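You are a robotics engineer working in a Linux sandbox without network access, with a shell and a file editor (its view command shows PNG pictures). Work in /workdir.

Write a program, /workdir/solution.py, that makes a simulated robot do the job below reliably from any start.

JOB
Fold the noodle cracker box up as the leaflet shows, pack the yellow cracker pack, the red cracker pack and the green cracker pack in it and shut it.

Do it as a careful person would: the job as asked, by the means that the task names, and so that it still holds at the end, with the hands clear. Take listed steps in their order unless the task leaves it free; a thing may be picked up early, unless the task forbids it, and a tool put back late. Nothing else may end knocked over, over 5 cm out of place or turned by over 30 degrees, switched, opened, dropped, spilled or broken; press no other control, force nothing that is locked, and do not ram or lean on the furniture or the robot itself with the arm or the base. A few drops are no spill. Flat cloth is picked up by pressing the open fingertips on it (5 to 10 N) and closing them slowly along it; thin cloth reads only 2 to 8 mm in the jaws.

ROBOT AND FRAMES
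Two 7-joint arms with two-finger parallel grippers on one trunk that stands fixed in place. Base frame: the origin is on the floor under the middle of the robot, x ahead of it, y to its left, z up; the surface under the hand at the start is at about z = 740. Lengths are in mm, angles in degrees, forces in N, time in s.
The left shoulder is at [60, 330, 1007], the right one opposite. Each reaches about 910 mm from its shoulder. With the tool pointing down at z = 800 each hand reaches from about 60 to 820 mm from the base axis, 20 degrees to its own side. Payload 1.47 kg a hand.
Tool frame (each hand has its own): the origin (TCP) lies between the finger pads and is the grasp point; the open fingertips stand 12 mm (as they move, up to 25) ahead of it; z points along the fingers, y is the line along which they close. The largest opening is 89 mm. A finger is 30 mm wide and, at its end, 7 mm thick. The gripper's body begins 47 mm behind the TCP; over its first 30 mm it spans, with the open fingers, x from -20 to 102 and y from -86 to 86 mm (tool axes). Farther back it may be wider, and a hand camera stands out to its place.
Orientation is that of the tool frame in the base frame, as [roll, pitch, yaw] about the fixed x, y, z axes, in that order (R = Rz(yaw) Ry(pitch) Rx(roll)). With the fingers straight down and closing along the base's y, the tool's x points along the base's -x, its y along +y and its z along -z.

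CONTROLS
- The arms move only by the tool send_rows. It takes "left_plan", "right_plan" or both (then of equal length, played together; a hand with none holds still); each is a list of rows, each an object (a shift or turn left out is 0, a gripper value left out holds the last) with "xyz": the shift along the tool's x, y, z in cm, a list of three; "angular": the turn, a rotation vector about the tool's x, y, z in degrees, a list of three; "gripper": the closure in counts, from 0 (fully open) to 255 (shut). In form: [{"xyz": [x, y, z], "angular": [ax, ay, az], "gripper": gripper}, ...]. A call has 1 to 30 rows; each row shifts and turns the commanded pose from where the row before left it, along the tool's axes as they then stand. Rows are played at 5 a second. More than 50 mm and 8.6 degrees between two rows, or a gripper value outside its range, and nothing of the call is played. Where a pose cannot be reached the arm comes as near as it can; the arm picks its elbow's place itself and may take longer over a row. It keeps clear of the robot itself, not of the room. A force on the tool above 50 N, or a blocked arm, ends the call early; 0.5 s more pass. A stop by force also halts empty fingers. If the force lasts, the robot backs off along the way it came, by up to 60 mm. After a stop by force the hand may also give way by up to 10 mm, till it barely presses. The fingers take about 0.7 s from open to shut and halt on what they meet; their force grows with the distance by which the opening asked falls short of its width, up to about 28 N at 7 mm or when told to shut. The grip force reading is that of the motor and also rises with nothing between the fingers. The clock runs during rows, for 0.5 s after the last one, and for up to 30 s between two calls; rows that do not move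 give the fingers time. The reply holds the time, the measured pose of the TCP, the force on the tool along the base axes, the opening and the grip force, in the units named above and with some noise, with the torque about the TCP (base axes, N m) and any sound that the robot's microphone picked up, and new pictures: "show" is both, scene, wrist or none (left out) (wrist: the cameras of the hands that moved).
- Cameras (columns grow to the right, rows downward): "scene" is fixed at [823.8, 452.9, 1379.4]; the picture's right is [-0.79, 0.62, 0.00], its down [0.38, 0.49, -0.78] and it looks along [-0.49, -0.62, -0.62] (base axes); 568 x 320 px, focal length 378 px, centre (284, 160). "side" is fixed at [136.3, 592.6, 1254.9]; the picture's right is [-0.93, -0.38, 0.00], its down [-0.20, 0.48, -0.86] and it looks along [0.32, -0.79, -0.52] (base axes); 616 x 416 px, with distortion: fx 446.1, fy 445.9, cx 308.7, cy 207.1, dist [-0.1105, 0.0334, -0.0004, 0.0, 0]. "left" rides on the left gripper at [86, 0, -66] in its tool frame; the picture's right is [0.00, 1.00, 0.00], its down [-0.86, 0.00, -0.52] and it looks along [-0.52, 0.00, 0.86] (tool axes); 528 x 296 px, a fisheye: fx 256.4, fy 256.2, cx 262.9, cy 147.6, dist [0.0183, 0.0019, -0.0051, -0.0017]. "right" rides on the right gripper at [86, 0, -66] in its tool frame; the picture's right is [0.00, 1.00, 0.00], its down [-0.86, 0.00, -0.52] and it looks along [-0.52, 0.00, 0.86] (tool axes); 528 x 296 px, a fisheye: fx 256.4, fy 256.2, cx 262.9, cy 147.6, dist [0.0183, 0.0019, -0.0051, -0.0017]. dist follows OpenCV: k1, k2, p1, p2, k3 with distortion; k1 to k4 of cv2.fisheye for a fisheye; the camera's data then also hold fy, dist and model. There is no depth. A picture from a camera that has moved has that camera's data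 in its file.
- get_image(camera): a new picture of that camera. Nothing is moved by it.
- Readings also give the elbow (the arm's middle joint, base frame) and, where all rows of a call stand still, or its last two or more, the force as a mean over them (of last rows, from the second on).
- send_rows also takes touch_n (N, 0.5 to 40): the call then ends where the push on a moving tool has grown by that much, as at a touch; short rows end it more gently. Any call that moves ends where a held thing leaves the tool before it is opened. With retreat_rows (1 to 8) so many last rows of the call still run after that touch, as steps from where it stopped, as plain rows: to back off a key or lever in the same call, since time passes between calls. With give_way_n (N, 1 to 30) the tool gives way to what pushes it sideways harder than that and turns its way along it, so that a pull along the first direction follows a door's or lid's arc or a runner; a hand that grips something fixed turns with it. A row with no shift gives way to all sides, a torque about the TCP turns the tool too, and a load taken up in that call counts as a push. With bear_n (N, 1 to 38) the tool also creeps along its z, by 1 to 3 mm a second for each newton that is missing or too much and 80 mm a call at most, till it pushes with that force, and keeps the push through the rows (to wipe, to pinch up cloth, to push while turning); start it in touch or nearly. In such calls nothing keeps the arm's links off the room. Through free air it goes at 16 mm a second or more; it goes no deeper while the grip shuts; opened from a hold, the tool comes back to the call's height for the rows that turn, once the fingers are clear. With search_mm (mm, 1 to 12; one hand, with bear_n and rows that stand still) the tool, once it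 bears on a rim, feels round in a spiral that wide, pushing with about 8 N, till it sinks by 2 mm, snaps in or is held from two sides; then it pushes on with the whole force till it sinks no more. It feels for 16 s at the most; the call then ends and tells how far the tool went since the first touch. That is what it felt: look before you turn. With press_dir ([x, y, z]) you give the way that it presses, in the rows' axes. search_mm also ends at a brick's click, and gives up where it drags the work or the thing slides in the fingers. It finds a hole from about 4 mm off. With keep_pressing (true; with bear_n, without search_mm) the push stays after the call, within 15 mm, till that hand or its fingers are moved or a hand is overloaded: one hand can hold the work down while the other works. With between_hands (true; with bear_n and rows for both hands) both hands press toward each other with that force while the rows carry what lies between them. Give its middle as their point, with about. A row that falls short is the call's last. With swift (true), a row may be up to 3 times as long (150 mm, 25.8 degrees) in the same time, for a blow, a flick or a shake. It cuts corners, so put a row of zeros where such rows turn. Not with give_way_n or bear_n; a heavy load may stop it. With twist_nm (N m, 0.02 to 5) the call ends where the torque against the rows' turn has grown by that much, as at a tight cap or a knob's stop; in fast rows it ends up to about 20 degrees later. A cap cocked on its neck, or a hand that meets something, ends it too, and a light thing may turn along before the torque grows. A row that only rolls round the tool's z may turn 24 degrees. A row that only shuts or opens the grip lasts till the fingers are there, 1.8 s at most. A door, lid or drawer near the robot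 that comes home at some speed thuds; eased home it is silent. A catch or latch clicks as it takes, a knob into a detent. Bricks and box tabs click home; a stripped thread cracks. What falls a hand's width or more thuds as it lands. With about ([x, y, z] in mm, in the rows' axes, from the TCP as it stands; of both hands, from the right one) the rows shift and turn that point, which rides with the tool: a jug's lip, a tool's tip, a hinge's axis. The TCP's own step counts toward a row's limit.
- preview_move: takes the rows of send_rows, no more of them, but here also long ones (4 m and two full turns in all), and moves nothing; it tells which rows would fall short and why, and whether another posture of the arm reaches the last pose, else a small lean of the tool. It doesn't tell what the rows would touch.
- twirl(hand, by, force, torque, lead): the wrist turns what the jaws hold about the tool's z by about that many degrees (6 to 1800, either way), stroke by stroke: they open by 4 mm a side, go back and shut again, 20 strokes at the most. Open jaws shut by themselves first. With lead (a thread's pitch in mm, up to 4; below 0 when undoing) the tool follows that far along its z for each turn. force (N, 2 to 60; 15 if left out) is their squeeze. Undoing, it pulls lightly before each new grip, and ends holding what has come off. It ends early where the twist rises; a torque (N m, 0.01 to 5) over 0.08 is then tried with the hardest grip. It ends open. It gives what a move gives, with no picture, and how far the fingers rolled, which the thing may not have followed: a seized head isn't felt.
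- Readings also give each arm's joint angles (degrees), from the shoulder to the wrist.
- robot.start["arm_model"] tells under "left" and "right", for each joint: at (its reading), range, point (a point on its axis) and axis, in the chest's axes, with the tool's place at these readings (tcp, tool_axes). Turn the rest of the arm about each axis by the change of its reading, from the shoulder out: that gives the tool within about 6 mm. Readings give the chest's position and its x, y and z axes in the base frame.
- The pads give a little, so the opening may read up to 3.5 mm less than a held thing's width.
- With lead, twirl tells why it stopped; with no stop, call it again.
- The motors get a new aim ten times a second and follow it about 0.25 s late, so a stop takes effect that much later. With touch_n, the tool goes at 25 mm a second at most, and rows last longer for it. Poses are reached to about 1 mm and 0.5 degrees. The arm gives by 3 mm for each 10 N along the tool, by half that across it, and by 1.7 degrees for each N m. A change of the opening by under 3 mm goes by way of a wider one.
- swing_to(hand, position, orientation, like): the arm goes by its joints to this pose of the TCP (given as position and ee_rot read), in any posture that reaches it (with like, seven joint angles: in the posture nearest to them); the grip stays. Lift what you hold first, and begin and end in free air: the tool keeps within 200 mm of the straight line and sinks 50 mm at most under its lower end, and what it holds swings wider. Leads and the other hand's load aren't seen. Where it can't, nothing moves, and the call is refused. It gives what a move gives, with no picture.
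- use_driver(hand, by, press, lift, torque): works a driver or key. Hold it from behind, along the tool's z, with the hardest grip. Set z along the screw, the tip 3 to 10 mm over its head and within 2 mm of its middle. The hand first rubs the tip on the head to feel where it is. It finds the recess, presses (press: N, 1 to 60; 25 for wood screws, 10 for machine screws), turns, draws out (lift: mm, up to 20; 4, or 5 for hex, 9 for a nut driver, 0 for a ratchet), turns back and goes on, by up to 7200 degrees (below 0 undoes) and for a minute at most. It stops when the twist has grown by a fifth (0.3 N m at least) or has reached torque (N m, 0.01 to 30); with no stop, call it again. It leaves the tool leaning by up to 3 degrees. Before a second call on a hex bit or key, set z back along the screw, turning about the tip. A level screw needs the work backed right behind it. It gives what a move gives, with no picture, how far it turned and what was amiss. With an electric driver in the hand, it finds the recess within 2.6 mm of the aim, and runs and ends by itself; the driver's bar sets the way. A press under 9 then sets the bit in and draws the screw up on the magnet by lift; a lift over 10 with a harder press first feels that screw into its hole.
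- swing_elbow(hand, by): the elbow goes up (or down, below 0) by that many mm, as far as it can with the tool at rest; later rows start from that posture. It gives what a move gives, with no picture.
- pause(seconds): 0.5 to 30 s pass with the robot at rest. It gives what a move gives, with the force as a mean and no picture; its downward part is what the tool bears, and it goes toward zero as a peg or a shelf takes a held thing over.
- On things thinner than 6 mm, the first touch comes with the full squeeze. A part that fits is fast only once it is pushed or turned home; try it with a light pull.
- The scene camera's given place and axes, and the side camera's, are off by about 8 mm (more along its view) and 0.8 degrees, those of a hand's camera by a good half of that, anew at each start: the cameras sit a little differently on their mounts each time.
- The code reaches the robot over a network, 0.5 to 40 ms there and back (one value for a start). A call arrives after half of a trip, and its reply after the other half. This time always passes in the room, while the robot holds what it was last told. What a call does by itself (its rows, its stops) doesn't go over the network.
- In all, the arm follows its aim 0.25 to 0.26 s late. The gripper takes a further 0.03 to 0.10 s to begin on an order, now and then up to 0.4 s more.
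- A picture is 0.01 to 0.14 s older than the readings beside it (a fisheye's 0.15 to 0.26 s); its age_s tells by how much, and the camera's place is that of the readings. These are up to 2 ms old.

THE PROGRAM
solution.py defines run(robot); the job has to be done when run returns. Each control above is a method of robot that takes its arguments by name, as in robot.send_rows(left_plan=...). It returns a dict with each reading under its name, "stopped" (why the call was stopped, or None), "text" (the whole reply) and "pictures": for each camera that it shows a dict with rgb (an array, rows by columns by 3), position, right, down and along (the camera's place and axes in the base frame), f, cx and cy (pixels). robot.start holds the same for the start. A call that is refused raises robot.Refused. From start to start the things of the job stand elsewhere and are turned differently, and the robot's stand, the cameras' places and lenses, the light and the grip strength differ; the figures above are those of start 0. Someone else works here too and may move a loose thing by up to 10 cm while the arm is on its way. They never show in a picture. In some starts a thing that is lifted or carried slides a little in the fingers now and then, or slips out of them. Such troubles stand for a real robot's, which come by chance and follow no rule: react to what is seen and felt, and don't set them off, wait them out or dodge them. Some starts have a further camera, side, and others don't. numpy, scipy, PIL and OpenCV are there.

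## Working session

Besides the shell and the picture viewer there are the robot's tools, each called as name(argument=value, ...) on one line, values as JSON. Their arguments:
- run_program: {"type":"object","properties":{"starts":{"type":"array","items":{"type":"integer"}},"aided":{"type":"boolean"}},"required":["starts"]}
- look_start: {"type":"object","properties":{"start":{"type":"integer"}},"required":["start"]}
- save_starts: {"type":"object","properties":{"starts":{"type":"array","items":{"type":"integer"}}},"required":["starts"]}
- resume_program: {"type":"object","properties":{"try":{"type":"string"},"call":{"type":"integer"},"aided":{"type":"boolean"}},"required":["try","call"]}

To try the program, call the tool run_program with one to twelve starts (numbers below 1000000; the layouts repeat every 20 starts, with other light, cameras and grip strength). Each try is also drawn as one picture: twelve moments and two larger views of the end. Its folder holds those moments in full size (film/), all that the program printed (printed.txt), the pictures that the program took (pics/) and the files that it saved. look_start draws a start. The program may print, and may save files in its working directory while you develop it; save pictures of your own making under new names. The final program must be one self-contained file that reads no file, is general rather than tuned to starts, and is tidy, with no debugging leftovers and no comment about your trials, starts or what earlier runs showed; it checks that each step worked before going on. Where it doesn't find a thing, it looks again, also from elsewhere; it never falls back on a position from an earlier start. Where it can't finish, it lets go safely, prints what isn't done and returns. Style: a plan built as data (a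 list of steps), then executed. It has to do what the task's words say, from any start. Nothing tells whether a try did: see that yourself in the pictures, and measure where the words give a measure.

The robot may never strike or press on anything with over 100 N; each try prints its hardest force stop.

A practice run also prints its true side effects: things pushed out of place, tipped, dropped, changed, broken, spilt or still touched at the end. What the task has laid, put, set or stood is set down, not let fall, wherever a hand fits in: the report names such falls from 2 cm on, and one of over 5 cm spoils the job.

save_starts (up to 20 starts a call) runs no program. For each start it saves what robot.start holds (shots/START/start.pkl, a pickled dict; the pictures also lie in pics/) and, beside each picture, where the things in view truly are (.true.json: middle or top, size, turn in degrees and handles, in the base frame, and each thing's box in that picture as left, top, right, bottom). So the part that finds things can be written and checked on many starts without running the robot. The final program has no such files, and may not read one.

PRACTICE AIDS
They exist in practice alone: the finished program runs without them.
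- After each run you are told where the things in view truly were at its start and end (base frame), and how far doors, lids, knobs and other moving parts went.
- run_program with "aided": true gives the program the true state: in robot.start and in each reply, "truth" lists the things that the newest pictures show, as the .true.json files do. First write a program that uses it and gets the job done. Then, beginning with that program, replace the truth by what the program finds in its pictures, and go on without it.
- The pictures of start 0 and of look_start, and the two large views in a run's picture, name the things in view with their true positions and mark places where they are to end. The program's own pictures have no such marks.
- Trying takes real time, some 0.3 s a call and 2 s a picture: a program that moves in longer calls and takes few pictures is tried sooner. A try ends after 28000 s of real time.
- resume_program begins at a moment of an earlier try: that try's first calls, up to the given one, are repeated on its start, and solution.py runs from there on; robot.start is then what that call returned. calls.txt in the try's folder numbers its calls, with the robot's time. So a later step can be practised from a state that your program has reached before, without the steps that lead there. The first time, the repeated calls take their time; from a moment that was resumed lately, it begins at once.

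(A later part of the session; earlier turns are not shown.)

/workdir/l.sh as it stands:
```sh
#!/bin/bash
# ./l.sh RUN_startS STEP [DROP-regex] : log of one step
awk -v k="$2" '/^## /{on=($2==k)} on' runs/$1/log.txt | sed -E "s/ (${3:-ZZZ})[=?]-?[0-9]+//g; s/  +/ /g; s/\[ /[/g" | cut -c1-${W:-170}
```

```bash
cd /workdir && sed -n 1,380p src/f_job.py
```

```text
# --------------------------------------------------------------- the job

# Places of the middle of the box at which both hands reach what they have to: x, heading.
WORK_X, WORK_HEADING = 385, 5
SHUTTING_PLACE = (372, 58)
PACK_Y, PACK_PITCH = -2, 55     # where the packs are to lie in the box

SURVEY = {
    'left': (down(300, 210, 310, 180), [27, -41, 0, 134, 0, 87, -153]),
    'right': (down(290, -200, 310, 180), [29, -42, 0, 135, 0, 87, -150]),
}
PACK_LOOKOUTS = [(300, 210, 310, 180), (430, 130, 290, 180), (420, 150, 290, 0), (440, 0, 290, -90)]
BLANK_LOOKOUTS = [(290, -200, 310, 180), (380, -260, 300, 180), (400, -300, 300, -90)]
CALIBRATION = {
    'right': [down(0, -120, 190, 90), down(50, -110, 190, 0),
              down(10, -170, 170, -70), down(-60, -150, 210, -140)],
    'left': [down(-80, 30, 210, -170), down(-30, 20, 200, -90),
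             down(30, 50, 170, 0), down(-30, 60, 170, 80)],
}
OVER_BLANK = CALIBRATION['right'][0]
TOP_LOOKOUT = down(-90, 10, 170, 170, 88)
LID_LOOKOUT, LID_LOOKOUT_JOINTS = down(-70, -110, 240, 160, 88), [28, -31, 0, 141, 0, 70, -135]
OPEN_LID = {'back wall': 33, 'lid': 21, 'near wing': 52, 'far wing': 52}
LOCKED_FRONT = {'near side': 90.5, 'far side': 90, 'near front ear': 90, 'far front ear': 90,
                'front wall': 89.5, 'wall top': 79, 'inner wall': 100}


def side_of(name):
    return -1 if name.startswith('near') else 1


def front_pad(y, z, lean, width):
    """The left hand astride the front wall, the end of its outer pad at y and z."""
    return pad_pose(vec(40, y, z), ori(0, (0, lean)), width, -Y)


def on_lid(back_wall, lid, along, inside):
    """The point so far along the lid and so far off its inner face, at these folds."""
    slope = back_wall + lid
    return vec(0, -FRONT_Y - WALL * cos(back_wall) - along * cos(slope) + inside * sin(slope),
               CARD / 2 + WALL * sin(back_wall) + along * sin(slope) + inside * cos(slope))


class Job:
    """What is known of the box and the packs, and the steps that work on them."""

    def __init__(self, robot):
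        self.arms = Arms(robot)
        self.mounts = dict.fromkeys(HANDS)
        self.folds = dict.fromkeys(PANELS, 0.0)
        self.loose = set()      # the folds that may change by themselves
        self.station = None     # where the box ought to be
        self.holding = None     # how a hand holds the box now
        self.locked = False
        self.headroom = 100
        self.packs = {}
        self.board = [BOARD_COLOUR] * 10    # the board's colours as the left camera has shown them

    # ---- looking

    def view(self, hand):
        """A picture; the left camera, which looks for the packs, has its colours balanced on the blank."""
        view = self.arms.view(hand, self.mounts[hand])
        if hand == 'left':
            if not any(self.folds.values()):
                self.board.extend(board_colours(view, self.arms.frame))
            view.gains = BOARD_COLOUR / np.median(self.board, axis=0)
        return view

    def in_base(self, x, y, height, camera):
        return self.arms.from_base(down(x, y, self.arms.frame.origin[2] + height, camera))

    def find_box(self, hand, lookout, *unsure):
        """Find the box anew, and the folds it is unsure of; a surprise is looked at from higher up."""
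        self.loose.update(unsure)
        seen = None
        for higher in (0, 50, 100):
            with suppress(OutOfReach):
                self.arms.travel(hand, shifted(lookout, Z * higher), self.headroom, settle=1)
            fit = measure_box(self.view(hand), self.arms.frame, self.folds, sorted(self.loose), unsure)
            if fit.share < (0.5 if higher == 100 and not seen else 0.6) or fit.count < 40:
                continue
            moved, self.arms.frame, seen = fit.frame.gap(self.arms.frame), fit.frame, fit.folds
            if moved < 16 and all(abs(seen[name] - self.folds[name]) < 16 for name in unsure):
                break
        check(seen, 'the box is not to be seen')
        self.folds.update({fold: seen[fold] for name in unsure for fold in other_folds(name)[0]})

    def find_box_again(self):
        """Take the hands clear and look for the box, with the left camera once it is calibrated."""
        self.clear_hands()
        if self.mounts['left'] is None:
            self.find_box('right', OVER_BLANK)
        else:
            self.find_box('left', down(30, 80, 190, 0, 60), *self.loose & {'lid'})

    def look(self, hand, lookout, *unsure):
        self.find_box(hand, lookout, *unsure)
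        check(not self.displaced(45), 'the box has been moved')

    def displaced(self, limit):
        """Whether the box is off its station; once the lid is down it may stay where it is."""
        return self.station and self.slope() < 110 and self.arms.frame.gap(self.station) > limit

    def check_fold(self, name, least):
        check(self.folds[name] >= least, f'the {name} stands at {self.folds[name]:.0f} degrees only')

    def slope(self):
        return self.folds['back wall'] + self.folds['lid']

    def look_around(self, hand, lookouts):
        views = []
        for lookout in lookouts:
            self.arms.travel(hand, lookout, self.headroom, settle=1)
            views.append(self.view(hand))
        return views

    def fit_mounts(self, views, least):
        """The flat blank, seen from several sides, tells how each camera sits on its hand."""
        mounts = dict.fromkeys(HANDS)
        fit = fit_box(views, self.arms.frame, self.folds, {}, mounts, (14, 9, 6, 4, 2.5, 2.5, 2))
        check(fit.share > least, 'the pictures of the blank do not agree')
        self.mounts, self.arms.frame = mounts, fit.frame

    def search_packs(self, colours):
        """Look over the whole table, from one lookout after the other."""
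        missing = list(colours)
        for lookout in PACK_LOOKOUTS:
            self.arms.travel('left', self.in_base(*lookout), 250, settle=1)
            view = self.view('left')
            for colour in list(missing):
                place = find_pack(view, colour, vec(450, 80, self.arms.frame.origin[2]), 330)
                if place:
                    self.packs[colour] = place
                    missing.remove(colour)
            if not missing:
                return
        raise Trouble(f'the {missing[0]} pack is not to be seen')

    def see_pack(self, view, colour, reach):
        """Find a pack anew at or near its last place, on the table or in the box."""
        place, share = fit_pack(view, colour, self.packs[colour])
        if share < 0.85:
            place = find_pack(view, colour, self.packs[colour].origin, reach) or (share > 0.68 and place)
        if place:
            floor = CARD * self.in_box(place) - self.arms.frame.from_base(place.origin)[2]
            self.packs[colour] = fit_pack(view, colour, place.moved(0, 0, floor, 0))[0]
        return bool(place)

    def in_box(self, pack):
        return np.all(abs(self.arms.frame.from_base(pack.origin)[:2]) < (SIDE_X, FRONT_Y))

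    # ---- holding

    def withdraw(self, hand):
        """Open a hand that pinches and raise it; False if the arm cannot rise from there."""
        arms = self.arms
        if 1.5 < arms.width(hand) < 26 and arms.aimed(hand).tip[2] < self.headroom:
            arms.grip(hand, 28)
        try:
            arms.rise(hand, arms.aimed(hand).tip[2] + 30 * arms.pressing(hand))
            arms.rise(hand, self.headroom)
        except Trouble:
            return False
        return True

    def let_go(self):
        """Raise both hands, the pressing one last; one that is hemmed in goes toward its shoulder."""
        arms, self.holding = self.arms, None
        hands = sorted(('right', 'left'), key=arms.pressing)
        for hand in [hand for hand in hands if not self.withdraw(hand)]:
            if not self.withdraw(hand):
                pose = arms.aimed(hand)
                home = unit((arms.frame.from_base(SHOULDER[hand]) - pose.tip) * (1, 1, 0))
                arms.go(hand, shifted(pose, 50 * home))
                check(self.withdraw(hand), f'the {hand} hand cannot rise')

    def lower(self, hand, pose, complaint, touch=8):
        """Go down to the pose, unless the fingers meet something on the way."""
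        arms = self.arms
        check(arms.go(hand, pose, touch=touch) or arms.actual(hand).tip[2] < pose.tip[2] + 2.5, complaint)

    def clear_hands(self):
        """Take the hands apart, and only then turn them."""
        self.let_go()
        ways = {}
        for hand, x, y, camera in (('left', 0, 130, 0), ('right', -20, -220, -90)):
            cameras = azimuth_and_lean(self.arms.aimed(hand).axes)[0], camera
            ways[hand] = [down(x, y, max(150, self.headroom), c) for c in cameras]
        self.arms.move(ways)
        self.arms.catch_up(*HANDS)

    def hold_down(self, hold, lookout, *unsure):
        """Have one hand press the board to the table while the other looks from its lookout."""
        arms, hand = self.arms, hold.hand
        if self.holding != hold or not arms.pressing(hand):
            self.clear_hands()
            arms.travel(OTHER[hand], lookout, self.headroom)
            pose = at_least(down(hold.x, hold.y, 0, hold.camera, 0, hold.lean), CARD + 5)
            arms.travel(hand, at_height(pose, 65), self.headroom)
            self.lower(hand, pose, 'something is in the way of the holding hand')
            arms.reach(hand, pose)
            arms.keep_pressing(hand, 24)
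            self.holding = hold
        self.look(OTHER[hand], lookout, *unsure)
        check(arms.pressing(hand) and np.linalg.norm(arms.actual(hand).tip[:2] - hold[1:3]) < 16,
              'the holding hand is not in its place')

    def pinch_front(self, x=0, lean=0):
        """Have the left hand hold the box by its finished front wall."""
        if self.holding == x:
            return
        self.clear_hands()
        self.find_box('left', down(x + 30, 110, 135, 0, 30))
        pose = down(x, 83, 27 if self.headroom > 200 else 18, 0, 28, (lean, 0))
        self.arms.reach('left', at_height(pose, 62))
        self.lower('left', pose, 'the fingers do not fit over the front wall')
        self.arms.grip('left', 6.5, settle=3)
        self.arms.resync('left')
        check(7.3 < self.arms.width('left') < 15, 'the front wall is not in the fingers')
        self.holding = x

    def pinch_side(self, name):
        """Have the left hand hold a side wall, which sets it upright."""
        pose = down(side_of(name) * SIDE_X, 30, 14, 90, 44)
        self.arms.travel('left', at_height(pose, 62), self.headroom)
        self.lower('left', pose, f'the fingers do not fit over the {name}')
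        self.arms.go('left', pose._replace(width=20), pose._replace(width=0), settle=4)
        check(self.arms.width('left') > 1.5, f'the {name} is not in the fingers')

    # ---- moving the box

    def move_box(self):
        """Bring the box to its station."""
        for _ in range(3):
            if self.arms.frame.gap(self.station) < 12:
                return
            if self.locked:
                self.pinch_front()
                self.carry_box()
            elif self.folds['near side'] > 60:
                self.clear_hands()
                self.pinch_side('near side')
                self.carry_box()
            else:
                self.slide_blank()
        check(self.arms.frame.gap(self.station) < 25, 'the box cannot be brought to its place')

    def slide_blank(self):
        """Catch the flat blank by two notches in its outline, and slide it along the table.

        The right hand feels for the table.  The left one hovers: its notch may lie beyond the edge.
        """
        arms, heights = self.arms, dict.fromkeys(HANDS, 3.0)

        def notches(gap, lift=0):
            return {'left': [down(-113 - gap, 149.7 + gap, heights['left'] + lift, 0)],
                    'right': [down(127 + 2 * gap, -154.2 - gap, heights['right'] + lift, 126.6)]}

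        self.let_go()
        arms.move(notches(10, self.headroom))
        arms.move(notches(10, 5), step=25, settle=1)
        arms.catch_up(*HANDS)
        for _ in range(8):
            arms.move(notches(10), step=2)
            missing, table = 4 - arms.force('right')[2], arms.actual('right').tip[2]
            above = arms.actual('left').tip[2] - table - 0.2 - max(arms.force('left')[2] - 1, 0) / 2.2
            if missing < 1.5 and abs(above) < 0.6:
                break
            heights['right'] -= missing / 2.2
            heights['left'] -= above + missing / 2.2 * (missing > 3)
            check(max(arms.force(hand)[2] for hand in HANDS) < 14, 'a finger stands on the blank')
        check(missing < 1.5 and abs(table) < 2, 'the fingertips do not find the table')
        arms.move(notches(-1.5), step=4)
        start = arms.frame
        shift, turned = self.station.origin - start.origin, wrap(self.station.heading - start.heading)
        ways = {hand: [] for hand in HANDS}
        for part in np.linspace(0, 1, 7)[1:]:
            arms.frame = start.moved(*shift[:2] * part, 0, turned * part)
            for hand, (pose,) in notches(-1.5).items():
                ways[hand].append(arms.to_base(pose))
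        arms.move({hand: map(arms.from_base, way) for hand, way in ways.items()}, step=10, sweep=2.5)
        arms.move(notches(1, 4), step=4)
        arms.move(notches(1, self.headroom))
        arms.catch_up(*HANDS)
        arms.travel('left', down(0, 130, 150, 0), self.headroom)
        self.find_box('right', OVER_BLANK)

    def carry_box(self):
        """Take the box to its station with the left hand, which pinches a wall."""
        pose, self.arms.frame = self.arms.aimed('left'), Frame(
            *self.station.origin[:2], self.arms.frame.origin[2], self.station.heading)
        self.arms.go('left', pose, step=15, sweep=3)
        self.let_go()
        self.find_box('left', down(30, 110, 135, 0, 30))

    def free_y(self, front):
        """How far to the left the box may stand with this much room before the packs."""
        axes = Frame(WORK_X, 0, 0, WORK_HEADING)
        rim = [(x, y, 0) for x in np.linspace(-62, 62, 9) for y in (-26, 26)]
        points = axes.from_base(np.vstack([pack.to_base(rim) for pack in self.packs.values()]))
        return min(points[abs(points[:, 0]) < 125, 1], default=1000) - front

    def set_station(self, x, y):
        self.station = Frame(x, y, self.arms.frame.origin[2], WORK_HEADING)
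        self.move_box()

    # ---- the steps

    def find_blank(self):
        self.arms.frame = Frame(0, 0, TABLE, 0)
        for hand, (pose, joints) in SURVEY.items():
            self.arms.swing(hand, pose, joints)
        for lookout in BLANK_LOOKOUTS:
            self.arms.travel('right', self.in_base(*lookout), 250, settle=1)
            view = self.view('right')
            frame = search_box(view, Frame(430, -180, TABLE, 0), self.folds, 240, range(0, 360, 6))
            fit = measure_box(view, frame, self.folds, (), ())
            if fit.share > 0.5 and fit.count > 100:
                self.arms.frame = Frame(*fit.frame.origin, wrap(fit.frame.heading))
                return
        raise Trouble('the blank is not to be seen')

    def survey(self):
        """Find the blank, look at it from three sides to know its place well, and find the packs."""
        self.find_blank()
        lookouts = CALIBRATION['right'][1], OVER_BLANK, self.in_base(*BLANK_LOOKOUTS[0])
        self.fit_mounts(self.look_around('right', lookouts), 0.55)
        self.search_packs(PACK_COLOURS)

    def place_blank(self):
        self.set_station(WORK_X, np.clip(self.free_y(226), -240, -100))

    def calibrate(self):
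        views = []
        self.arms.travel('left', down(0, 130, 150, 0), self.headroom)
        for hand, lookouts in CALIBRATION.items():
            views += self.look_around(hand, lookouts)
            self.clear_hands()
        self.fit_mounts(views, 0.75)

    def fold_panel(self, name):
        """Lift a panel that lies on the table, and crease it."""
        lift, hinge = LIFTS[name], Hinge(self.arms, name)
        lookout = down(*(hinge.point + hinge.out * 25)[:2], 125, lift.camera, 70)
        self.hold_down(lift.hold, lookout, *self.loose & {name})
        angle = self.folds[name] if self.folds[name] > 20 else 0
        for tries in range(4):
            if angle > 6:
                break
            check(tries < 3, f'the {name} does not come up')
            self.folds[name] = angle = hinge.pry()
            self.hold_down(lift.hold, lookout)
        self.loose.add(name)
        hinge.stand_up(angle)
        hinge.fold_over()
        ears = [ear for ear, panel in PANELS.items() if panel.parent == name]
        if ears:
            hinge.lean_out()
        hinge.leave()
        self.folds[name] = lift.rest
        self.folds.update(dict.fromkeys(ears, -35))
        self.loose.update(ears)
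        self.look(hinge.hand, lookout, name)
        self.check_fold(name, lift.least)

    def fold_ear(self, name):
        """One finger backs the side wall while the other sweeps the ear round and squeezes it."""
        sign, end = side_of(name), PANELS[name].out
        hand, lookout = 'left' if end[1] > 0 else 'right', down(sign * 105, end[1] * 140, 125, 0, 60)
        if hand == 'left':
            self.hold_down(FLOOR_HOLD, lookout)
        else:
            self.pinch_front()
            self.look(hand, lookout)
        side, backing = PANELS[name].parent, vec(sign * SIDE_X, 0, CARD / 2) + end * (EAR_Y - 25)

        def pose(angle, width, height, gap=0, upright=False):
            wall, tilt = (91, 0) if upright else (np.clip(self.folds[side], 80, 92), 4)
```

```bash
cd /workdir && cat src/d_arms.py src/g_plan.py
```

```text
# --------------------------------------------------------------- the arms

HANDS = ('left', 'right')
OTHER = {'left': 'right', 'right': 'left'}
SHOULDER = {'left': vec(60, 330, 0), 'right': vec(60, -330, 0)}
TABLE = 740

Pose = namedtuple('Pose', 'tip axes width')     # tip: midway between the fingertips


def down(x, y, z, camera, width=0, lean=(0, 0)):
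    return Pose(vec(x, y, z), ori(camera, lean), width)


def shifted(pose, shift):
    return pose._replace(tip=pose.tip + shift)


def at_height(pose, height):
    return pose._replace(tip=vec(*pose.tip[:2], height))


def at_least(pose, height):
    """The pose, raised till the lowest corner of its fingers is this high."""
    lowest = pose.tip[2] - abs(pose.axes[2, :2]) @ (14.5, pose.width / 2 + 5)
    return shifted(pose, Z * max(height - lowest, 0))


def pad_pose(point, axes, width, facing):
    """The pose in which the finger whose pad faces this way ends at the point."""
    across = axes[:, 1] * np.sign(axes[:, 1] @ facing)
    return Pose(point + across * width / 2, axes, width)


def finger_length(width):
    """How far the fingertips stand ahead of the TCP."""
    return np.sqrt(55 ** 2 - (width / 2 - 8.5) ** 2) - 29.8


def tcp(pose):
    return pose.tip - pose.axes[:, 2] * finger_length(pose.width)


def outward(hand, pose):
    """The bearing of the wrist from the shoulder; the camera cannot turn through its opposite."""
    return bearing(pose.tip - pose.axes[:, 2] * 270 - SHOULDER[hand])


def coordinates(hand, pose):
    """A pose as numbers between which the hand can go straight."""
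    camera, lean = azimuth_and_lean(pose.axes)
    middle = outward(hand, pose)
    return np.r_[pose.tip, middle + wrap(camera - middle), pose.width, lean]


def stretched(hand, pose):
    """The pose, leaned where a raised hand would swing the upper arm out behind the shoulder."""
    least = np.interp(pose.tip[2] - TABLE, (45, 60, 100, 180, 240), (212, 228, 260, 290, 300))
    wrist = (pose.tip - pose.axes[:, 2] * 270 - SHOULDER[hand]) * (1, 1, 0)
    lean = np.degrees(max(least - np.linalg.norm(wrist), 0) / 270)
    return pose._replace(axes=turn(np.cross(Z, unit(wrist)) * lean) @ pose.axes)


def rows_at_once(goals):
    """How many rows to send in one call; long turns in the air are split, as they swing the elbows."""
    spins = np.cumsum([max(abs(rotvec(a[hand].axes.T @ b[hand].axes)[2]) * (b[hand].tip[2] > TABLE + 90)
                           for hand in b) for a, b in zip(goals, goals[1:])])
    return min(30, len(spins), int(np.searchsorted(spins, 60)) + 1)


def counts(width):
    """The gripper's closure for this opening."""
    return int(np.clip(round((88.7 - width) / 0.348), 0, 255))


def rows_through(poses, asked):
    """Rows from pose to pose, and the opening last asked for.

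    The opening changes in steps, since a small change would go by way of a wider one.
    """
    rows = []
    for before, after in zip(poses, poses[1:]):
        rows.append({'xyz': (before.axes.T @ (tcp(after) - tcp(before)) / 10).tolist(),
                     'angular': rotvec(before.axes.T @ after.axes).tolist()})
        if abs(after.width - asked) > 3.2 and not 0.01 < abs(after.width - poses[-1].width) <= 3.2:
            asked = after.width
            rows[-1]['gripper'] = counts(asked)
    return rows, asked


class Arms:
    """Moves the hands.  It takes and gives poses and forces in its frame, which is the box's."""

    def __init__(self, robot):
        self.robot, self.reply, self.heard = robot, robot.start, ''
        self.frame = Frame(0, 0, TABLE, 0)
        self.aim = {hand: self.measured(hand, self.width(hand)) for hand in HANDS}
        self.asked = dict.fromkeys(HANDS, np.inf)

    def call(self, control, **arguments):
        try:
            self.reply = getattr(self.robot, control)(**arguments)
        except self.robot.Refused as refusal:
            raise Trouble(f'the robot refused a move: {refusal}') from None
        self.heard += self.reply.get('heard') or ''

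    def to_base(self, pose):
        return Pose(self.frame.to_base(pose.tip), self.frame.axes @ pose.axes, pose.width)

    def from_base(self, pose):
        return Pose(self.frame.from_base(pose.tip), self.frame.axes.T @ pose.axes, pose.width)

    def width(self, hand):
        return self.reply[f'{hand}_grip_width']

    def measured(self, hand, width):
        axes = Rotation.from_euler('xyz', self.reply[f'{hand}_ee_rot'], degrees=True).as_matrix()
        return Pose(self.reply[f'{hand}_position'] + axes[:, 2] * finger_length(width), axes, width)

    def actual(self, hand):
        return self.from_base(self.measured(hand, self.width(hand)))

    def aimed(self, hand):
        return self.from_base(self.aim[hand])

    def force(self, hand):
        return self.reply.get(f'{hand}_mean force', self.reply[f'{hand}_wrist_force']) @ self.frame.axes

    def pressing(self, hand):
        return f'{hand}_still pressing with' in self.reply

    def resync(self, *hands):
        """Take the measured pose as the one from which the next rows start."""
        for hand in hands:
            self.aim[hand] = self.measured(hand, self.aim[hand].width)

    def catch_up(self, *hands):
        """Resync hands in free air, once they have caught up with their aim."""
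        if any(np.linalg.norm(self.actual(hand).tip - self.aimed(hand).tip) > 3 for hand in hands):
            self.call('send_rows', **{f'{hand}_plan': [{}] for hand in hands})
        self.resync(*hands)

    def subdivide(self, goals, step, sweep):
        last, poses = self.aim, []
        for goal in goals:
            ends = {hand: (coordinates(hand, last[hand]), coordinates(hand, goal[hand])) for hand in goal}
            rows = max(max(np.linalg.norm(b[:3] - a[:3]) / step,
                           (abs(b[3] - a[3]) + np.linalg.norm(b[5:] - a[5:])) / sweep)
                       for a, b in ends.values())
            count = max(1, int(np.ceil(rows - 1e-3)))
            for part in np.arange(1, count + 1) / count:
                between = {hand: a + (b - a) * part for hand, (a, b) in ends.items()}
                poses.append({hand: down(*c[:5], c[5:]) for hand, c in between.items()})
            last = goal
        return poses

    def move(self, ways, step=40, sweep=8, settle=0, touch=None, carrying=False):
        """Take each hand through its poses, all in step; False if a touch ended the move."""
        goals = [dict(zip(ways, map(self.to_base, poses))) for poses in zip(*ways.values())]
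        goals += goals[-1:] * settle
        for _ in range(20):
            for _ in range(2):
                goals = self.subdivide([{hand: stretched(hand, goal[hand]) for hand in ways}
                                        for goal in goals], step, sweep)
            plans, count = {}, rows_at_once([self.aim] + goals)
            for hand in ways:
                plans[f'{hand}_plan'], self.asked[hand] = rows_through(
                    [self.aim[hand]] + [goal[hand] for goal in goals[:count]], self.asked[hand])
            self.call('send_rows', **plans, **({'touch_n': touch} if touch else {}))
            stop = self.reply['stopped'] or ''
            row = re.search(r'row (\d+)', stop)
            played = min(int(row.group(1)), count) if row else count
            self.aim.update(goals[played - 1])
            short = any('out of reach' in key for key in self.reply)
            if stop or short:
                self.resync(*ways)
                self.asked.update(dict.fromkeys(ways, np.inf))
            if 'as was asked' in stop:
                return False
            check(not stop or ('held thing' in stop and not carrying), stop)
            if short:
                raise OutOfReach('a pose is out of reach')
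            for hand in ways:
                if self.aim[hand].tip[2] > TABLE + 90:
                    self.raise_elbow(hand)
            goals = goals[played - bool(stop):]
            if not goals:
                return True
        raise Trouble('a move does not come to its end')

    def go(self, hand, *poses, **options):
        return self.move({hand: poses}, **options)

    def reach(self, hand, *poses, **options):
        """Go through free air, and correct what the last pose is off by."""
        self.go(hand, *poses, settle=1, **options)
        self.catch_up(hand)
        self.go(hand, poses[-1])

    def rise(self, hand, height):
        pose = self.aimed(hand)
        if pose.tip[2] < height - 5:
            self.go(hand, at_height(pose, height))
            self.catch_up(hand)

    def travel(self, hand, goal, height, settle=0):
        """Rise to this height, cross over, and come down at the goal."""
        self.rise(hand, height)
        over = [at_height(goal, height)] if goal.tip[2] < height else []
        self.go(hand, *over, goal, settle=settle)
        self.catch_up(hand)

    def grip(self, hand, width, settle=2):
        self.go(hand, self.aimed(hand)._replace(width=width), settle=settle)

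    def swing(self, hand, pose, joints):
        self.grip(hand, pose.width, settle=0)
        pose = self.to_base(pose)
        angles = Rotation.from_matrix(pose.axes).as_euler('xyz', degrees=True)
        self.call('swing_to', hand=hand, position=tcp(pose).tolist(), orientation=angles.tolist(),
                  like=joints)
        self.resync(hand)

    def raise_elbow(self, hand, inside=130, outside=60):
        """Bring an elbow that has drifted sideways back over its arm, away from the walls."""
        across = outward(hand, self.aim[hand]) + 90 * np.sign(SHOULDER[hand][1])
        aside = (self.reply[f'{hand}_elbow'] - SHOULDER[hand]) @ vec(cos(across), sin(across), 0)
        if not -inside < aside < outside:
            self.call('swing_elbow', hand=hand, by=300)

    def keep_pressing(self, hand, force):
        """Press straight down and stay so; the arm is drawn in by what the load bends it out."""
        pose = self.aim[hand]
        inward = -unit((pose.tip - SHOULDER[hand]) * (1, 1, 0))
        draw = {'xyz': (pose.axes.T @ inward * force * 0.0028).tolist()}
        self.call('send_rows', **{f'{hand}_plan': [{}] * 2 + [draw] * 5 + [{}] * 3},
                  bear_n=force, keep_pressing=True, press_dir=(-pose.axes[2]).tolist())
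        self.resync(hand)

    def drag(self, hand, force, shift):
        """Bear on something with the fingertips and draw it along."""
        count = int(np.linalg.norm(shift) / 2) + 1
        step = {'xyz': (self.aimed(hand).axes.T @ shift / 10 / count).tolist()}
        self.call('send_rows', **{f'{hand}_plan': [{}] * 5 + [step] * count + [{}] * 2}, bear_n=force)
        self.resync(hand)

    def pause(self, seconds):
        if seconds:
            self.call('pause', seconds=seconds)

    def view(self, hand, mount):
        """A picture from this hand's camera, with balls that cover what the hands hide."""
        picture = self.robot.get_image(camera=hand)['pictures'][hand]
        blobs = []
        for which in HANDS:
            pose = self.measured(which, self.width(which))
            balls = [((0, sign * (pose.width / 2 + y), -z), radius) for sign in (1, -1)
                     for y, z, radius in ((4, 8, 18), (8, 28, 22), (12, 55, 28))]
            balls.append(((0, 0, -98), 45))
            if which != hand:
                balls += [((86, 0, -103), 42), ((0, 0, -163), 65), ((0, 0, -243), 75), ((0, 0, -323), 90)]
            blobs += [(pose.tip + pose.axes @ centre, radius) for centre, radius in balls]
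        return View(hand, picture, blobs, mount)

# --------------------------------------------------------------- the plan

PLAN = [
    ('find the blank and the packs', Job.survey),
    ('slide the blank to where both hands reach it', Job.place_blank),
    ('calibrate the hand cameras', Job.calibrate),
    ('fold up the near side', Job.fold_panel, 'near side'),
    ('fold up the far side', Job.fold_panel, 'far side'),
    ('turn in the far front ear', Job.fold_ear, 'far front ear'),
    ('turn in the near front ear', Job.fold_ear, 'near front ear'),
    ('crease the inner wall', Job.fold_panel, 'inner wall'),
    ('raise the front wall', Job.raise_front_wall),
    ('fold the inner wall over the ears and lock its tabs', Job.lock_front_wall),
    ('move the box to where both hands reach the lid', Job.make_room_for_lid),
    ('turn in the near back ear', Job.fold_ear, 'near back ear'),
    ('turn in the far back ear', Job.fold_ear, 'far back ear'),
    ('crease the far wing', Job.fold_panel, 'far wing'),
    ('crease the near wing', Job.fold_panel, 'near wing'),
    ('crease the flap', Job.fold_panel, 'flap'),
    ('raise the back wall and the lid', Job.raise_back_wall),
    ('pack the yellow pack', Job.put_pack, 'yellow', -40),
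    ('pack the red pack', Job.put_pack, 'red', 40),
    ('make room between them', Job.spread_packs, 'yellow', 'red'),
    ('pack the green pack', Job.put_pack, 'green', 0),
    ('draw the packs together', Job.arrange_packs, 'green', 'yellow', 'red'),
    ('move the box to where both hands reach the wings', Job.bring_box_forward),
    ('shut the lid with its wings and flap inside', Job.shut_lid),
    ('press the front wall firm', Job.firm_front_wall),
    ('see that the box has stayed shut', Job.see_shut),
]
ATTEMPTS = 4


def attempt(job, goal, action, *arguments):
    """Do one step; after a trouble, let go, find the box again and start the step anew."""
    for tries in range(ATTEMPTS):
        try:
            if tries and job.station:
                job.find_box_again()
            if job.displaced(30):
                job.move_box()
            action(job, *arguments)
            return True
        except Trouble as trouble:
            print(f'Could not {goal}: {trouble}.')
    return False


def run(robot):
    job, steps = Job(robot), list(PLAN)
    while steps and attempt(job, *steps[0]):
        steps.pop(0)
    try:
        job.let_go()
    except Trouble as trouble:
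        print(f'Could not raise the hands: {trouble}.')
    if steps:
        print('Not done: ' + '; '.join(step[0] for step in steps) + '.')
    else:
        print('The box is packed and shut.')
```

```bash
cd /workdir && W=170 ./l.sh 070_start213 9 'DROP|FOLDS' | head -70
```

```text
## 9 fold the inner wall over the ears and lock its tabs call 249 t 335 frame [393.9 -217.5 740. ] 9.0 box[-0.8 0.7]-0 NS=86 FS=88 NFE=88 FFE=91 FW=25 WT=1 IW=69 NBE=-38 
250 337 find_box:1063 L[19.7 149.1 125. ] F[0.1 0.1 -0.2] w61 box[-0.8 0.7]-0 NS=86 FS=88 NFE=88 FFE=91 FW=25 WT=1 IW=69 NBE=-38 FBE=-32
 V29 l share 0.85 n172 0.8s err[-0.3 -1. ]-0.2 FS88(88) FW*26(25) NS86(86)
252 340 pinch_side:1210 L[-70.9 60.3 106.2] F[-0.2 0.8 0. ] w47 box[0.5 2. ]0 NS=86 FS=88 NFE=88 FFE=91 FW=25 WT=1 IW=69 NBE=-38 FBE=-32
253 341 pinch_side:1210 L[-102. 31.3 62.3] F[-0.9 0.1 -1.5] w45 box[0.5 2. ]0 NS=86 FS=88 NFE=88 FFE=91 FW=25 WT=1 IW=69 NBE=-38 FBE=-32
254 344 lower:1165 L[-100.2 28.9 14.6] F[0.5 -0.2 0.3] w45 box[0.5 2. ]0 NS=86 FS=88 NFE=88 FFE=91 FW=25 WT=1 IW=69 NBE=-38 FBE=-32
255 346 pinch_side:1212 L[-100.6 28.8 15. ] F[-2.3 1.2 1.6] w3 box[0.5 2. ]0 NS=90 FS=88 NFE=88 FFE=91 FW=25 WT=1 IW=69 NBE=-38 FBE=-32
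256 348 withdraw:1143 L[-100.4 29.1 13.9] F[0.3 -0.1 0.2] w28 box[0.5 2. ]0 NS=90 FS=88 NFE=88 FFE=91 FW=25 WT=1 IW=69 NBE=-38 FBE=-32
257 349 withdraw:1146 L[-101.7 30. 100. ] F[-0.7 0.9 -0.1] w28 box[0.5 2. ]0 NS=90 FS=88 NFE=88 FFE=91 FW=25 WT=1 IW=69 NBE=-38 FBE=-32
258 350 pinch_side:1210 L[-56.8 29.7 100.3] F[0.2 -0. 0. ] w33 box[0.5 2. ]0 NS=90 FS=88 NFE=88 FFE=91 FW=25 WT=1 IW=69 NBE=-38 FBE=-32 REACH left row 2 (row 2: the arm w
!! Could not fold the inner wall over the ears and lock its tabs: a pose is out of reach.
259 351 withdraw:1145 R[10. -57.6 24. ] F[-0.5 0.9 0.1] w0 box[-0.5 2.1]0 NS=90 FS=88 NFE=88 FFE=91 FW=25 WT=1 IW=69 NBE=-38 FBE=-32
260 352 withdraw:1145 R[10.3 -57.6 24.1] F[0.1 -0.4 0.3] w0 box[-0.5 2.1]0 NS=90 FS=88 NFE=88 FFE=91 FW=25 WT=1 IW=69 NBE=-38 FBE=-32
261 352 withdraw:1146 R[9.4 -58.4 99.5] F[0.3 -0.2 -0.5] w0 box[-0.5 2.1]0 NS=90 FS=88 NFE=88 FFE=91 FW=25 WT=1 IW=69 NBE=-38 FBE=-32
262 356 clear_hands:1174 L[-0.2 129.1 149.9] F[0.1 0.7 -0.2] w0 R[-18.7 -219.1 149.1] F[0.1 -0.2 -0.8] w0 box[-0.5 2.1]0 NS?90 FS?88 NFE=88 FFE=91 FW=25 WT=1 IW=69 NBE=-3
263 357 clear_hands:1174 L[0.3 129.5 149.9] F[0.6 0.5 -0.9] w0 R[-18.9 -219.2 150.4] F[0.6 0.8 0. ] w0 box[-0.5 2.1]0 NS?90 FS?88 NFE=88 FFE=91 FW=25 WT=1 IW=69 NBE=-38 F
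264 358 find_box:1063 L[28.6 79.3 191.3] F[-0.6 -0.4 0.6] w60 box[-0.5 2.1]0 NS?90 FS=88 NFE=88 FFE=91 FW=25 WT=1 IW=69 NBE=-38 FBE?-32
 V30 l share 0.94 n182 0.2s err[0.6 -1.3]-0.5
266 359 clear_hands:1174 L[-0.1 131.7 149.5] F[0. -0.5 0.8] w0 R[-19.7 -220. 149.8] F[-0.2 0. -0.6] w0 box[-0.7 1.3]0 NS?90 FS?88 NFE=88 FFE=91 FW=25 WT=1 IW=69 NBE=-38 F
267 361 hold_down:1182 L[19. 149.9 126.2] F[-0.9 -0.2 -0.2] w60 box[-0.7 1.3]0 NS?90 FS=88 NFE=88 FFE=91 FW=25 WT=1 IW=69 NBE=-38 FBE?-32
268 362 hold_down:1184 R[16.8 -59.1 66.3] F[-0. -0.2 -0.2] w0 box[-0.7 1.3]0 NS=90 FS=88 NFE=88 FFE=91 FW=25 WT=1 IW=69 NBE=-38 FBE=-32
269 365 lower:1165 R[13.9 -57.6 8.9] F[0.3 -0.1 -0.4] w0 box[-0.7 1.3]0 NS=90 FS=88 NFE=88 FFE=91 FW=25 WT=1 IW=69 NBE=-38 FBE=-32
270 366 hold_down:1186 R[13.8 -57.7 9.1] F[-0.1 0. 0. ] w0 box[-0.7 1.3]0 NS=90 FS=88 NFE=88 FFE=91 FW=25 WT=1 IW=69 NBE=-38 FBE=-32
271 367 hold_down:1186 R[14.3 -58.4 11.3] F[1.1 0. -0.7] w0 box[-0.7 1.3]0 NS=90 FS=88 NFE=88 FFE=91 FW=25 WT=1 IW=69 NBE=-38 FBE=-32
272 369 keep_pressi:812 R[14.4 -58.1 5.1] F[-4.1 1.3 23.9] w0 box[0.3 1.2]0 NS=90 FS=88 NFE=88 FFE=91 FW=25 WT=1 IW=69 NBE=-38 FBE=-32
273 370 find_box:1063 L[20.8 149.3 124.6] F[0.6 0.2 0.3] w60 box[0.3 1.2]0 NS=90 FS=88 NFE=88 FFE=91 FW=25 WT=1 IW=69 NBE=-38 FBE=-32
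 V31 l share 0.85 n170 0.7s err[-0.4 -0.9]-0.3 FS88(88) FW*26(25) NS89(90)
275 373 pinch_side:1210 L[-58.9 69.9 106.9] F[-0.4 -0.5 0.1] w49 box[0.4 0.9]0 NS=90 FS=88 NFE=88 FFE=91 FW=25 WT=1 IW=69 NBE=-38 FBE=-32
276 375 pinch_side:1210 L[-99.8 31. 61.6] F[0.4 -0.1 0.4] w44 box[0.4 0.9]0 NS=90 FS=88 NFE=88 FFE=91 FW=25 WT=1 IW=69 NBE=-38 FBE=-32
277 377 lower:1165 L[-100.9 29.6 14. ] F[1. 1. -0.2] w44 box[0.4 0.9]0 NS=90 FS=88 NFE=88 FFE=91 FW=25 WT=1 IW=69 NBE=-38 FBE=-32
278 379 pinch_side:1212 L[-101. 29.7 13.9] F[0.8 -0.1 1.6] w3 box[0.4 0.9]0 NS=90 FS=88 NFE=88 FFE=91 FW=25 WT=1 IW=69 NBE=-38 FBE=-32
279 381 withdraw:1143 L[-101.1 29.4 14. ] F[-0. 0.2 -0. ] w28 box[0.4 0.9]0 NS=90 FS=88 NFE=88 FFE=91 FW=25 WT=1 IW=69 NBE=-38 FBE=-32
280 382 withdraw:1146 L[-102.4 28.4 100.8] F[0.3 -0.1 -0.3] w28 box[0.4 0.9]0 NS=90 FS=88 NFE=88 FFE=91 FW=25 WT=1 IW=69 NBE=-38 FBE=-32
281 384 pinch_side:1210 L[102. 30.5 63.2] F[0.1 0.2 0.1] w44 box[0.4 0.9]0 NS=90 FS=88 NFE=88 FFE=91 FW=25 IW=69 NBE=-38 FBE=-32
282 386 lower:1165 L[99.3 29.7 12.7] F[0.7 0.5 -0.4] w44 box[0.4 0.9]0 NS=90 FS=88 NFE=88 FFE=91 FW=25 IW=69 NBE=-38 FBE=-32
283 388 pinch_side:1212 L[101.9 31.2 13.1] F[2.2 1.6 0.8] w3 box[0.4 0.9]0 NS=90 FS=90 NFE=88 FFE=91 FW=25 IW=69 NBE=-38 FBE=-32
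284 390 withdraw:1143 L[100.6 30.6 12.5] F[0.4 -0. -0.1] w28 box[0.4 0.9]0 NS=90 FS=90 NFE=88 FFE=91 FW=25 IW=69 NBE=-38 FBE=-32
285 391 withdraw:1146 L[100.7 31.9 97.3] F[0.6 0.1 -0.2] w28 box[0.4 0.9]0 NS=90 FS=90 NFE=88 FFE=91 FW=25 IW=69 NBE=-38 FBE=-32
286 392 withdraw:1146 L[101.1 31.5 98.7] F[0.1 0.1 0.1] w28 box[0.4 0.9]0 NS=90 FS=90 NFE=88 FFE=91 FW=25 IW=69 NBE=-38 FBE=-32
287 394 roll_inner_:1405 L[55.2 91.4 99.8] F[0.4 0.1 0.7] w60 box[0.4 0.9]0 NS=90 FS=90 NFE=88 FFE=91 FW=25 IW=69 NBE=-38 FBE=-32
288 395 roll_inner_:1405 L[40.2 112.7 76.3] F[0.1 -0.7 0. ] w70 box[0.4 0.9]0 NS=90 FS=90 NFE=88 FFE=91 FW=25 IW=69 NBE=-38 FBE=-32
289 397 roll_inner_:1406 L[40.9 111.2 19.5] F[-0.2 -0.7 0.6] w70 box[0.4 0.9]0 NS=90 FS=90 NFE=88 FFE=91 FW=25 IW=69 NBE=-38 FBE=-32
290 398 roll_inner_:1406 L[39.9 111.7 21.1] F[0.1 -0.1 -0.3] w70 box[0.4 0.9]0 NS=90 FS=90 NFE=88 FFE=91 FW=25 IW=69 NBE=-38 FBE=-32
291 401 roll_inner_:1409 L[39. 72.6 64. ] F[-1.1 2.3 -0.7] w71 box[0.4 0.9]0/1 NS=90 FS=90 NFE=89 FFE=91 FW=78 IW=69 NBE=-38 FBE=-32 BW=1
292 402 roll_inner_:1413 L[39. 76.1 54. ] F[-1.7 3.2 -1.6] w46 box[1.4 0.7]0/1 NS=90 FS=90 NFE=89 FFE=91 FW=85 WT=1 IW=72 NBE=-38 FBE=-32
293 404 roll_inner_:1413 L[38.9 75. 52.5] F[0.2 2.3 -1.5] w41 box[1.4 0.7]0 NS=90 FS=90 NFE=89 FFE=91 FW=86 WT=2 IW=78 NBE=-38 FBE=-32 lq[-2 37 53 131 18 -6]
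294 405 roll_inner_:1413 L[38.5 72.8 48.7] F[0.3 1.8 -0.1] w36 box[1.4 0.7]0 NS=90 FS=90 NFE=90 FFE=91 FW=89 WT=2 IW=88 NBE=-38 FBE=-32
295 407 roll_inner_:1413 L[38.9 72. 43.4] F[-0.3 2.3 3.5] w34 box[1.4 0.7]0 NS=90 FS=90 NFE=90 FFE=91 FW=90 WT=4 IW=102 NBE=-38 FBE=-32
296 408 roll_inner_:1413 L[39.3 73.7 34. ] F[0.4 0.5 0.2] w31 box[1.4 0.7]0 NS=90 FS=90 NFE=90 FFE=91 FW=89 WT=5 IW=121 NBE=-38 FBE=-32 STOP row 3 (left hand): the held t
297 409 roll_inner_:1413 L[39.6 72.6 33.6] F[-1.3 1.5 3.1] w31 box[1.4 0.7]0 NS=90 FS=90 NFE=90 FFE=91 FW=90 WT=6 IW=120 NBE=-38 FBE=-32
298 411 roll_inner_:1413 L[40.5 75. 28. ] F[-1.2 3.5 4.5] w27 box[1.4 0.7]0 NS=90 FS=90 NFE=90 FFE=91 FW=90 WT=7 IW=132 NBE=-38 FBE=-32
299 412 roll_inner_:1413 L[39.4 76.6 22.1] F[-0.3 0.3 1.3] w24 box[1.4 0.7]0 NS=90 FS=90 NFE=90 FFE=90 FW=90 WT=7 IW=141 NBE=-38 FBE=-32 STOP row 2 (left hand): the held 
300 414 roll_inner_:1413 L[39.4 76.7 22.1] F[-1.2 -0.3 3.7] w24 box[1.4 0.7]0 NS=90 FS=90 NFE=90 FFE=90 FW=90 WT=7 IW=141 NBE=-38 FBE=-32
301 414 roll_inner_:1413 L[39.6 78. 22.1] F[-2.7 0.3 7.1] w22 box[1.4 0.7]0 NS=90 FS=90 NFE=90 FFE=90 FW=91 WT=12 IW=140 NBE=-38 FBE=-32
302 416 roll_inner_:1413 L[39.7 78.7 21.8] F[-1.6 -0.2 7.1] w20 box[1.4 0.7]0 NS=90 FS=90 NFE=90 FFE=90 FW=91 WT=18 IW=138 NBE=-38 FBE=-32
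303 417 roll_inner_:1415 L[39.5 79.7 21.2] F[-2. 0.1 10.3] w18 box[1.4 0.7]0 NS=90 FS=90 NFE=90 FFE=90 FW=91 WT=23 IW=136 NBE=-38 FBE=-32
304 420 roll_inner_:1417 L[39.9 81.8 18.2] F[-3.8 4.9 15. ] w14 box[1.4 0.7]0 NS=91 FS=91 NFE=90 FFE=90 FW=91 WT=40 IW=129 NBE=-38 FBE=-32
305 422 roll_inner_:1417 L[40. 82.5 17.2] F[-4. 6.9 15. ] w12 box[1.4 0.7]0 NS=91 FS=91 NFE=90 FFE=90 FW=91 WT=48 IW=126 NBE=-38 FBE=-32
306 423 press_tabs_:1425 R[11.2 -58.7 25.1] F[0.7 0.3 -0.5] w0 box[2.1 -1.4]0 NS=91 FS=91 NFE=90 FFE=90 FW=91 WT=54 IW=124 NBE=-38 FBE=-32
307 424 press_tabs_:1425 R[11.2 -58.7 25. ] F[0. -0.1 0.1] w0 box[2.1 -1.4]0 NS=91 FS=91 NFE=90 FFE=90 FW=91 WT=57 IW=122 NBE=-38 FBE=-32
308 425 press_tabs_:1426 R[11.6 -56.7 93.3] F[0.3 -0.5 -0.3] w0 box[2.1 -1.4]0 NS=91 FS=91 NFE=90 FFE=90 FW=91 WT=58 IW=121 NBE=-38 FBE=-32
309 428 press_tabs_:1430 R[-54.1 -103.8 101. ] F[0.2 0.6 0.1] w0 box[2.1 -1.4]0 NS=91 FS=91 NFE=90 FFE=90 FW=91 WT=59 IW=121 NBE=-38 FBE?-32
310 430 press_tabs_:1430 R[-68.1 -97.6 101.3] F[0. 0.1 0.4] w0 box[2.1 -1.4]-1 NS=91 FS=91 NFE=90 FFE=90 FW=91 WT=59 IW=120 NBE=-38 FBE?-32
312 433 press_tabs_:1430 R[-79.2 -91.6 101.7] F[0.8 0.5 0.6] w0 box[2.1 -1.4]-1 NS=91 FS=91 NFE=90 FFE=90 FW=90 WT=59 IW=120 NBE=-38 FBE?-32
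314 435 press_tabs_:1431 R[-67.8 83.3 64.3] F[-0.1 -0.3 0.2] w0 box[2.1 -1.4]-1 NS=91 FS=91 NFE=90 FFE=90 FW=90 WT=59 IW=120 NBE=-38 FBE=-32
315 436 press_tabs_:1431 R[-65.7 84.2 63.1] F[0.1 0.5 -0.1] w0 box[2.1 -1.4]-1 NS=91 FS=91 NFE=90 FFE=90 FW=90 WT=59 IW=120 NBE=-38 FBE=-32
316 437 press_tabs_:1432 R[-66. 84.2 57.1] F[-0.7 0.2 0.2] w0 box[2.1 -1.4]-1 NS=91 FS=91 NFE=90 FFE=90 FW=90 WT=59 IW=120 NBE=-37 FBE=-32
317 439 press_tabs_:1442 L[41.8 81.4 11.5] F[-1.6 1.8 6.9] w9 R[-65.4 83.3 54.4] F[0.4 -0.6 3.3] w0 box[3.1 -1.6]-1 NS=91 FS=91 NFE=90 FFE=90 FW=90 WT=59 IW=120 NBE=-37 F
318 440 press_tabs_:1442 L[42.1 81.5 9.6] F[-0.8 1.8 7.2] w9 R[-65.7 83. 53.5] F[-0.2 -0.6 9.2] w0 box[3.1 -1.6]-1 NS=91 FS=91 NFE=90 FFE=90 FW=90 WT=60 IW=119 NBE=-37 FB
319 442 press_tabs_:1442 L[42.1 81.4 7.7] F[0.1 0.4 7.6] w9 R[-65.7 83. 53.3] F[-0.9 -1. 14.2] w0 box[3.1 -1.6]-1 NS=91 FS=91 NFE=90 FFE=90 FW=90 WT=61 IW=119 NBE=-37 FBE
```

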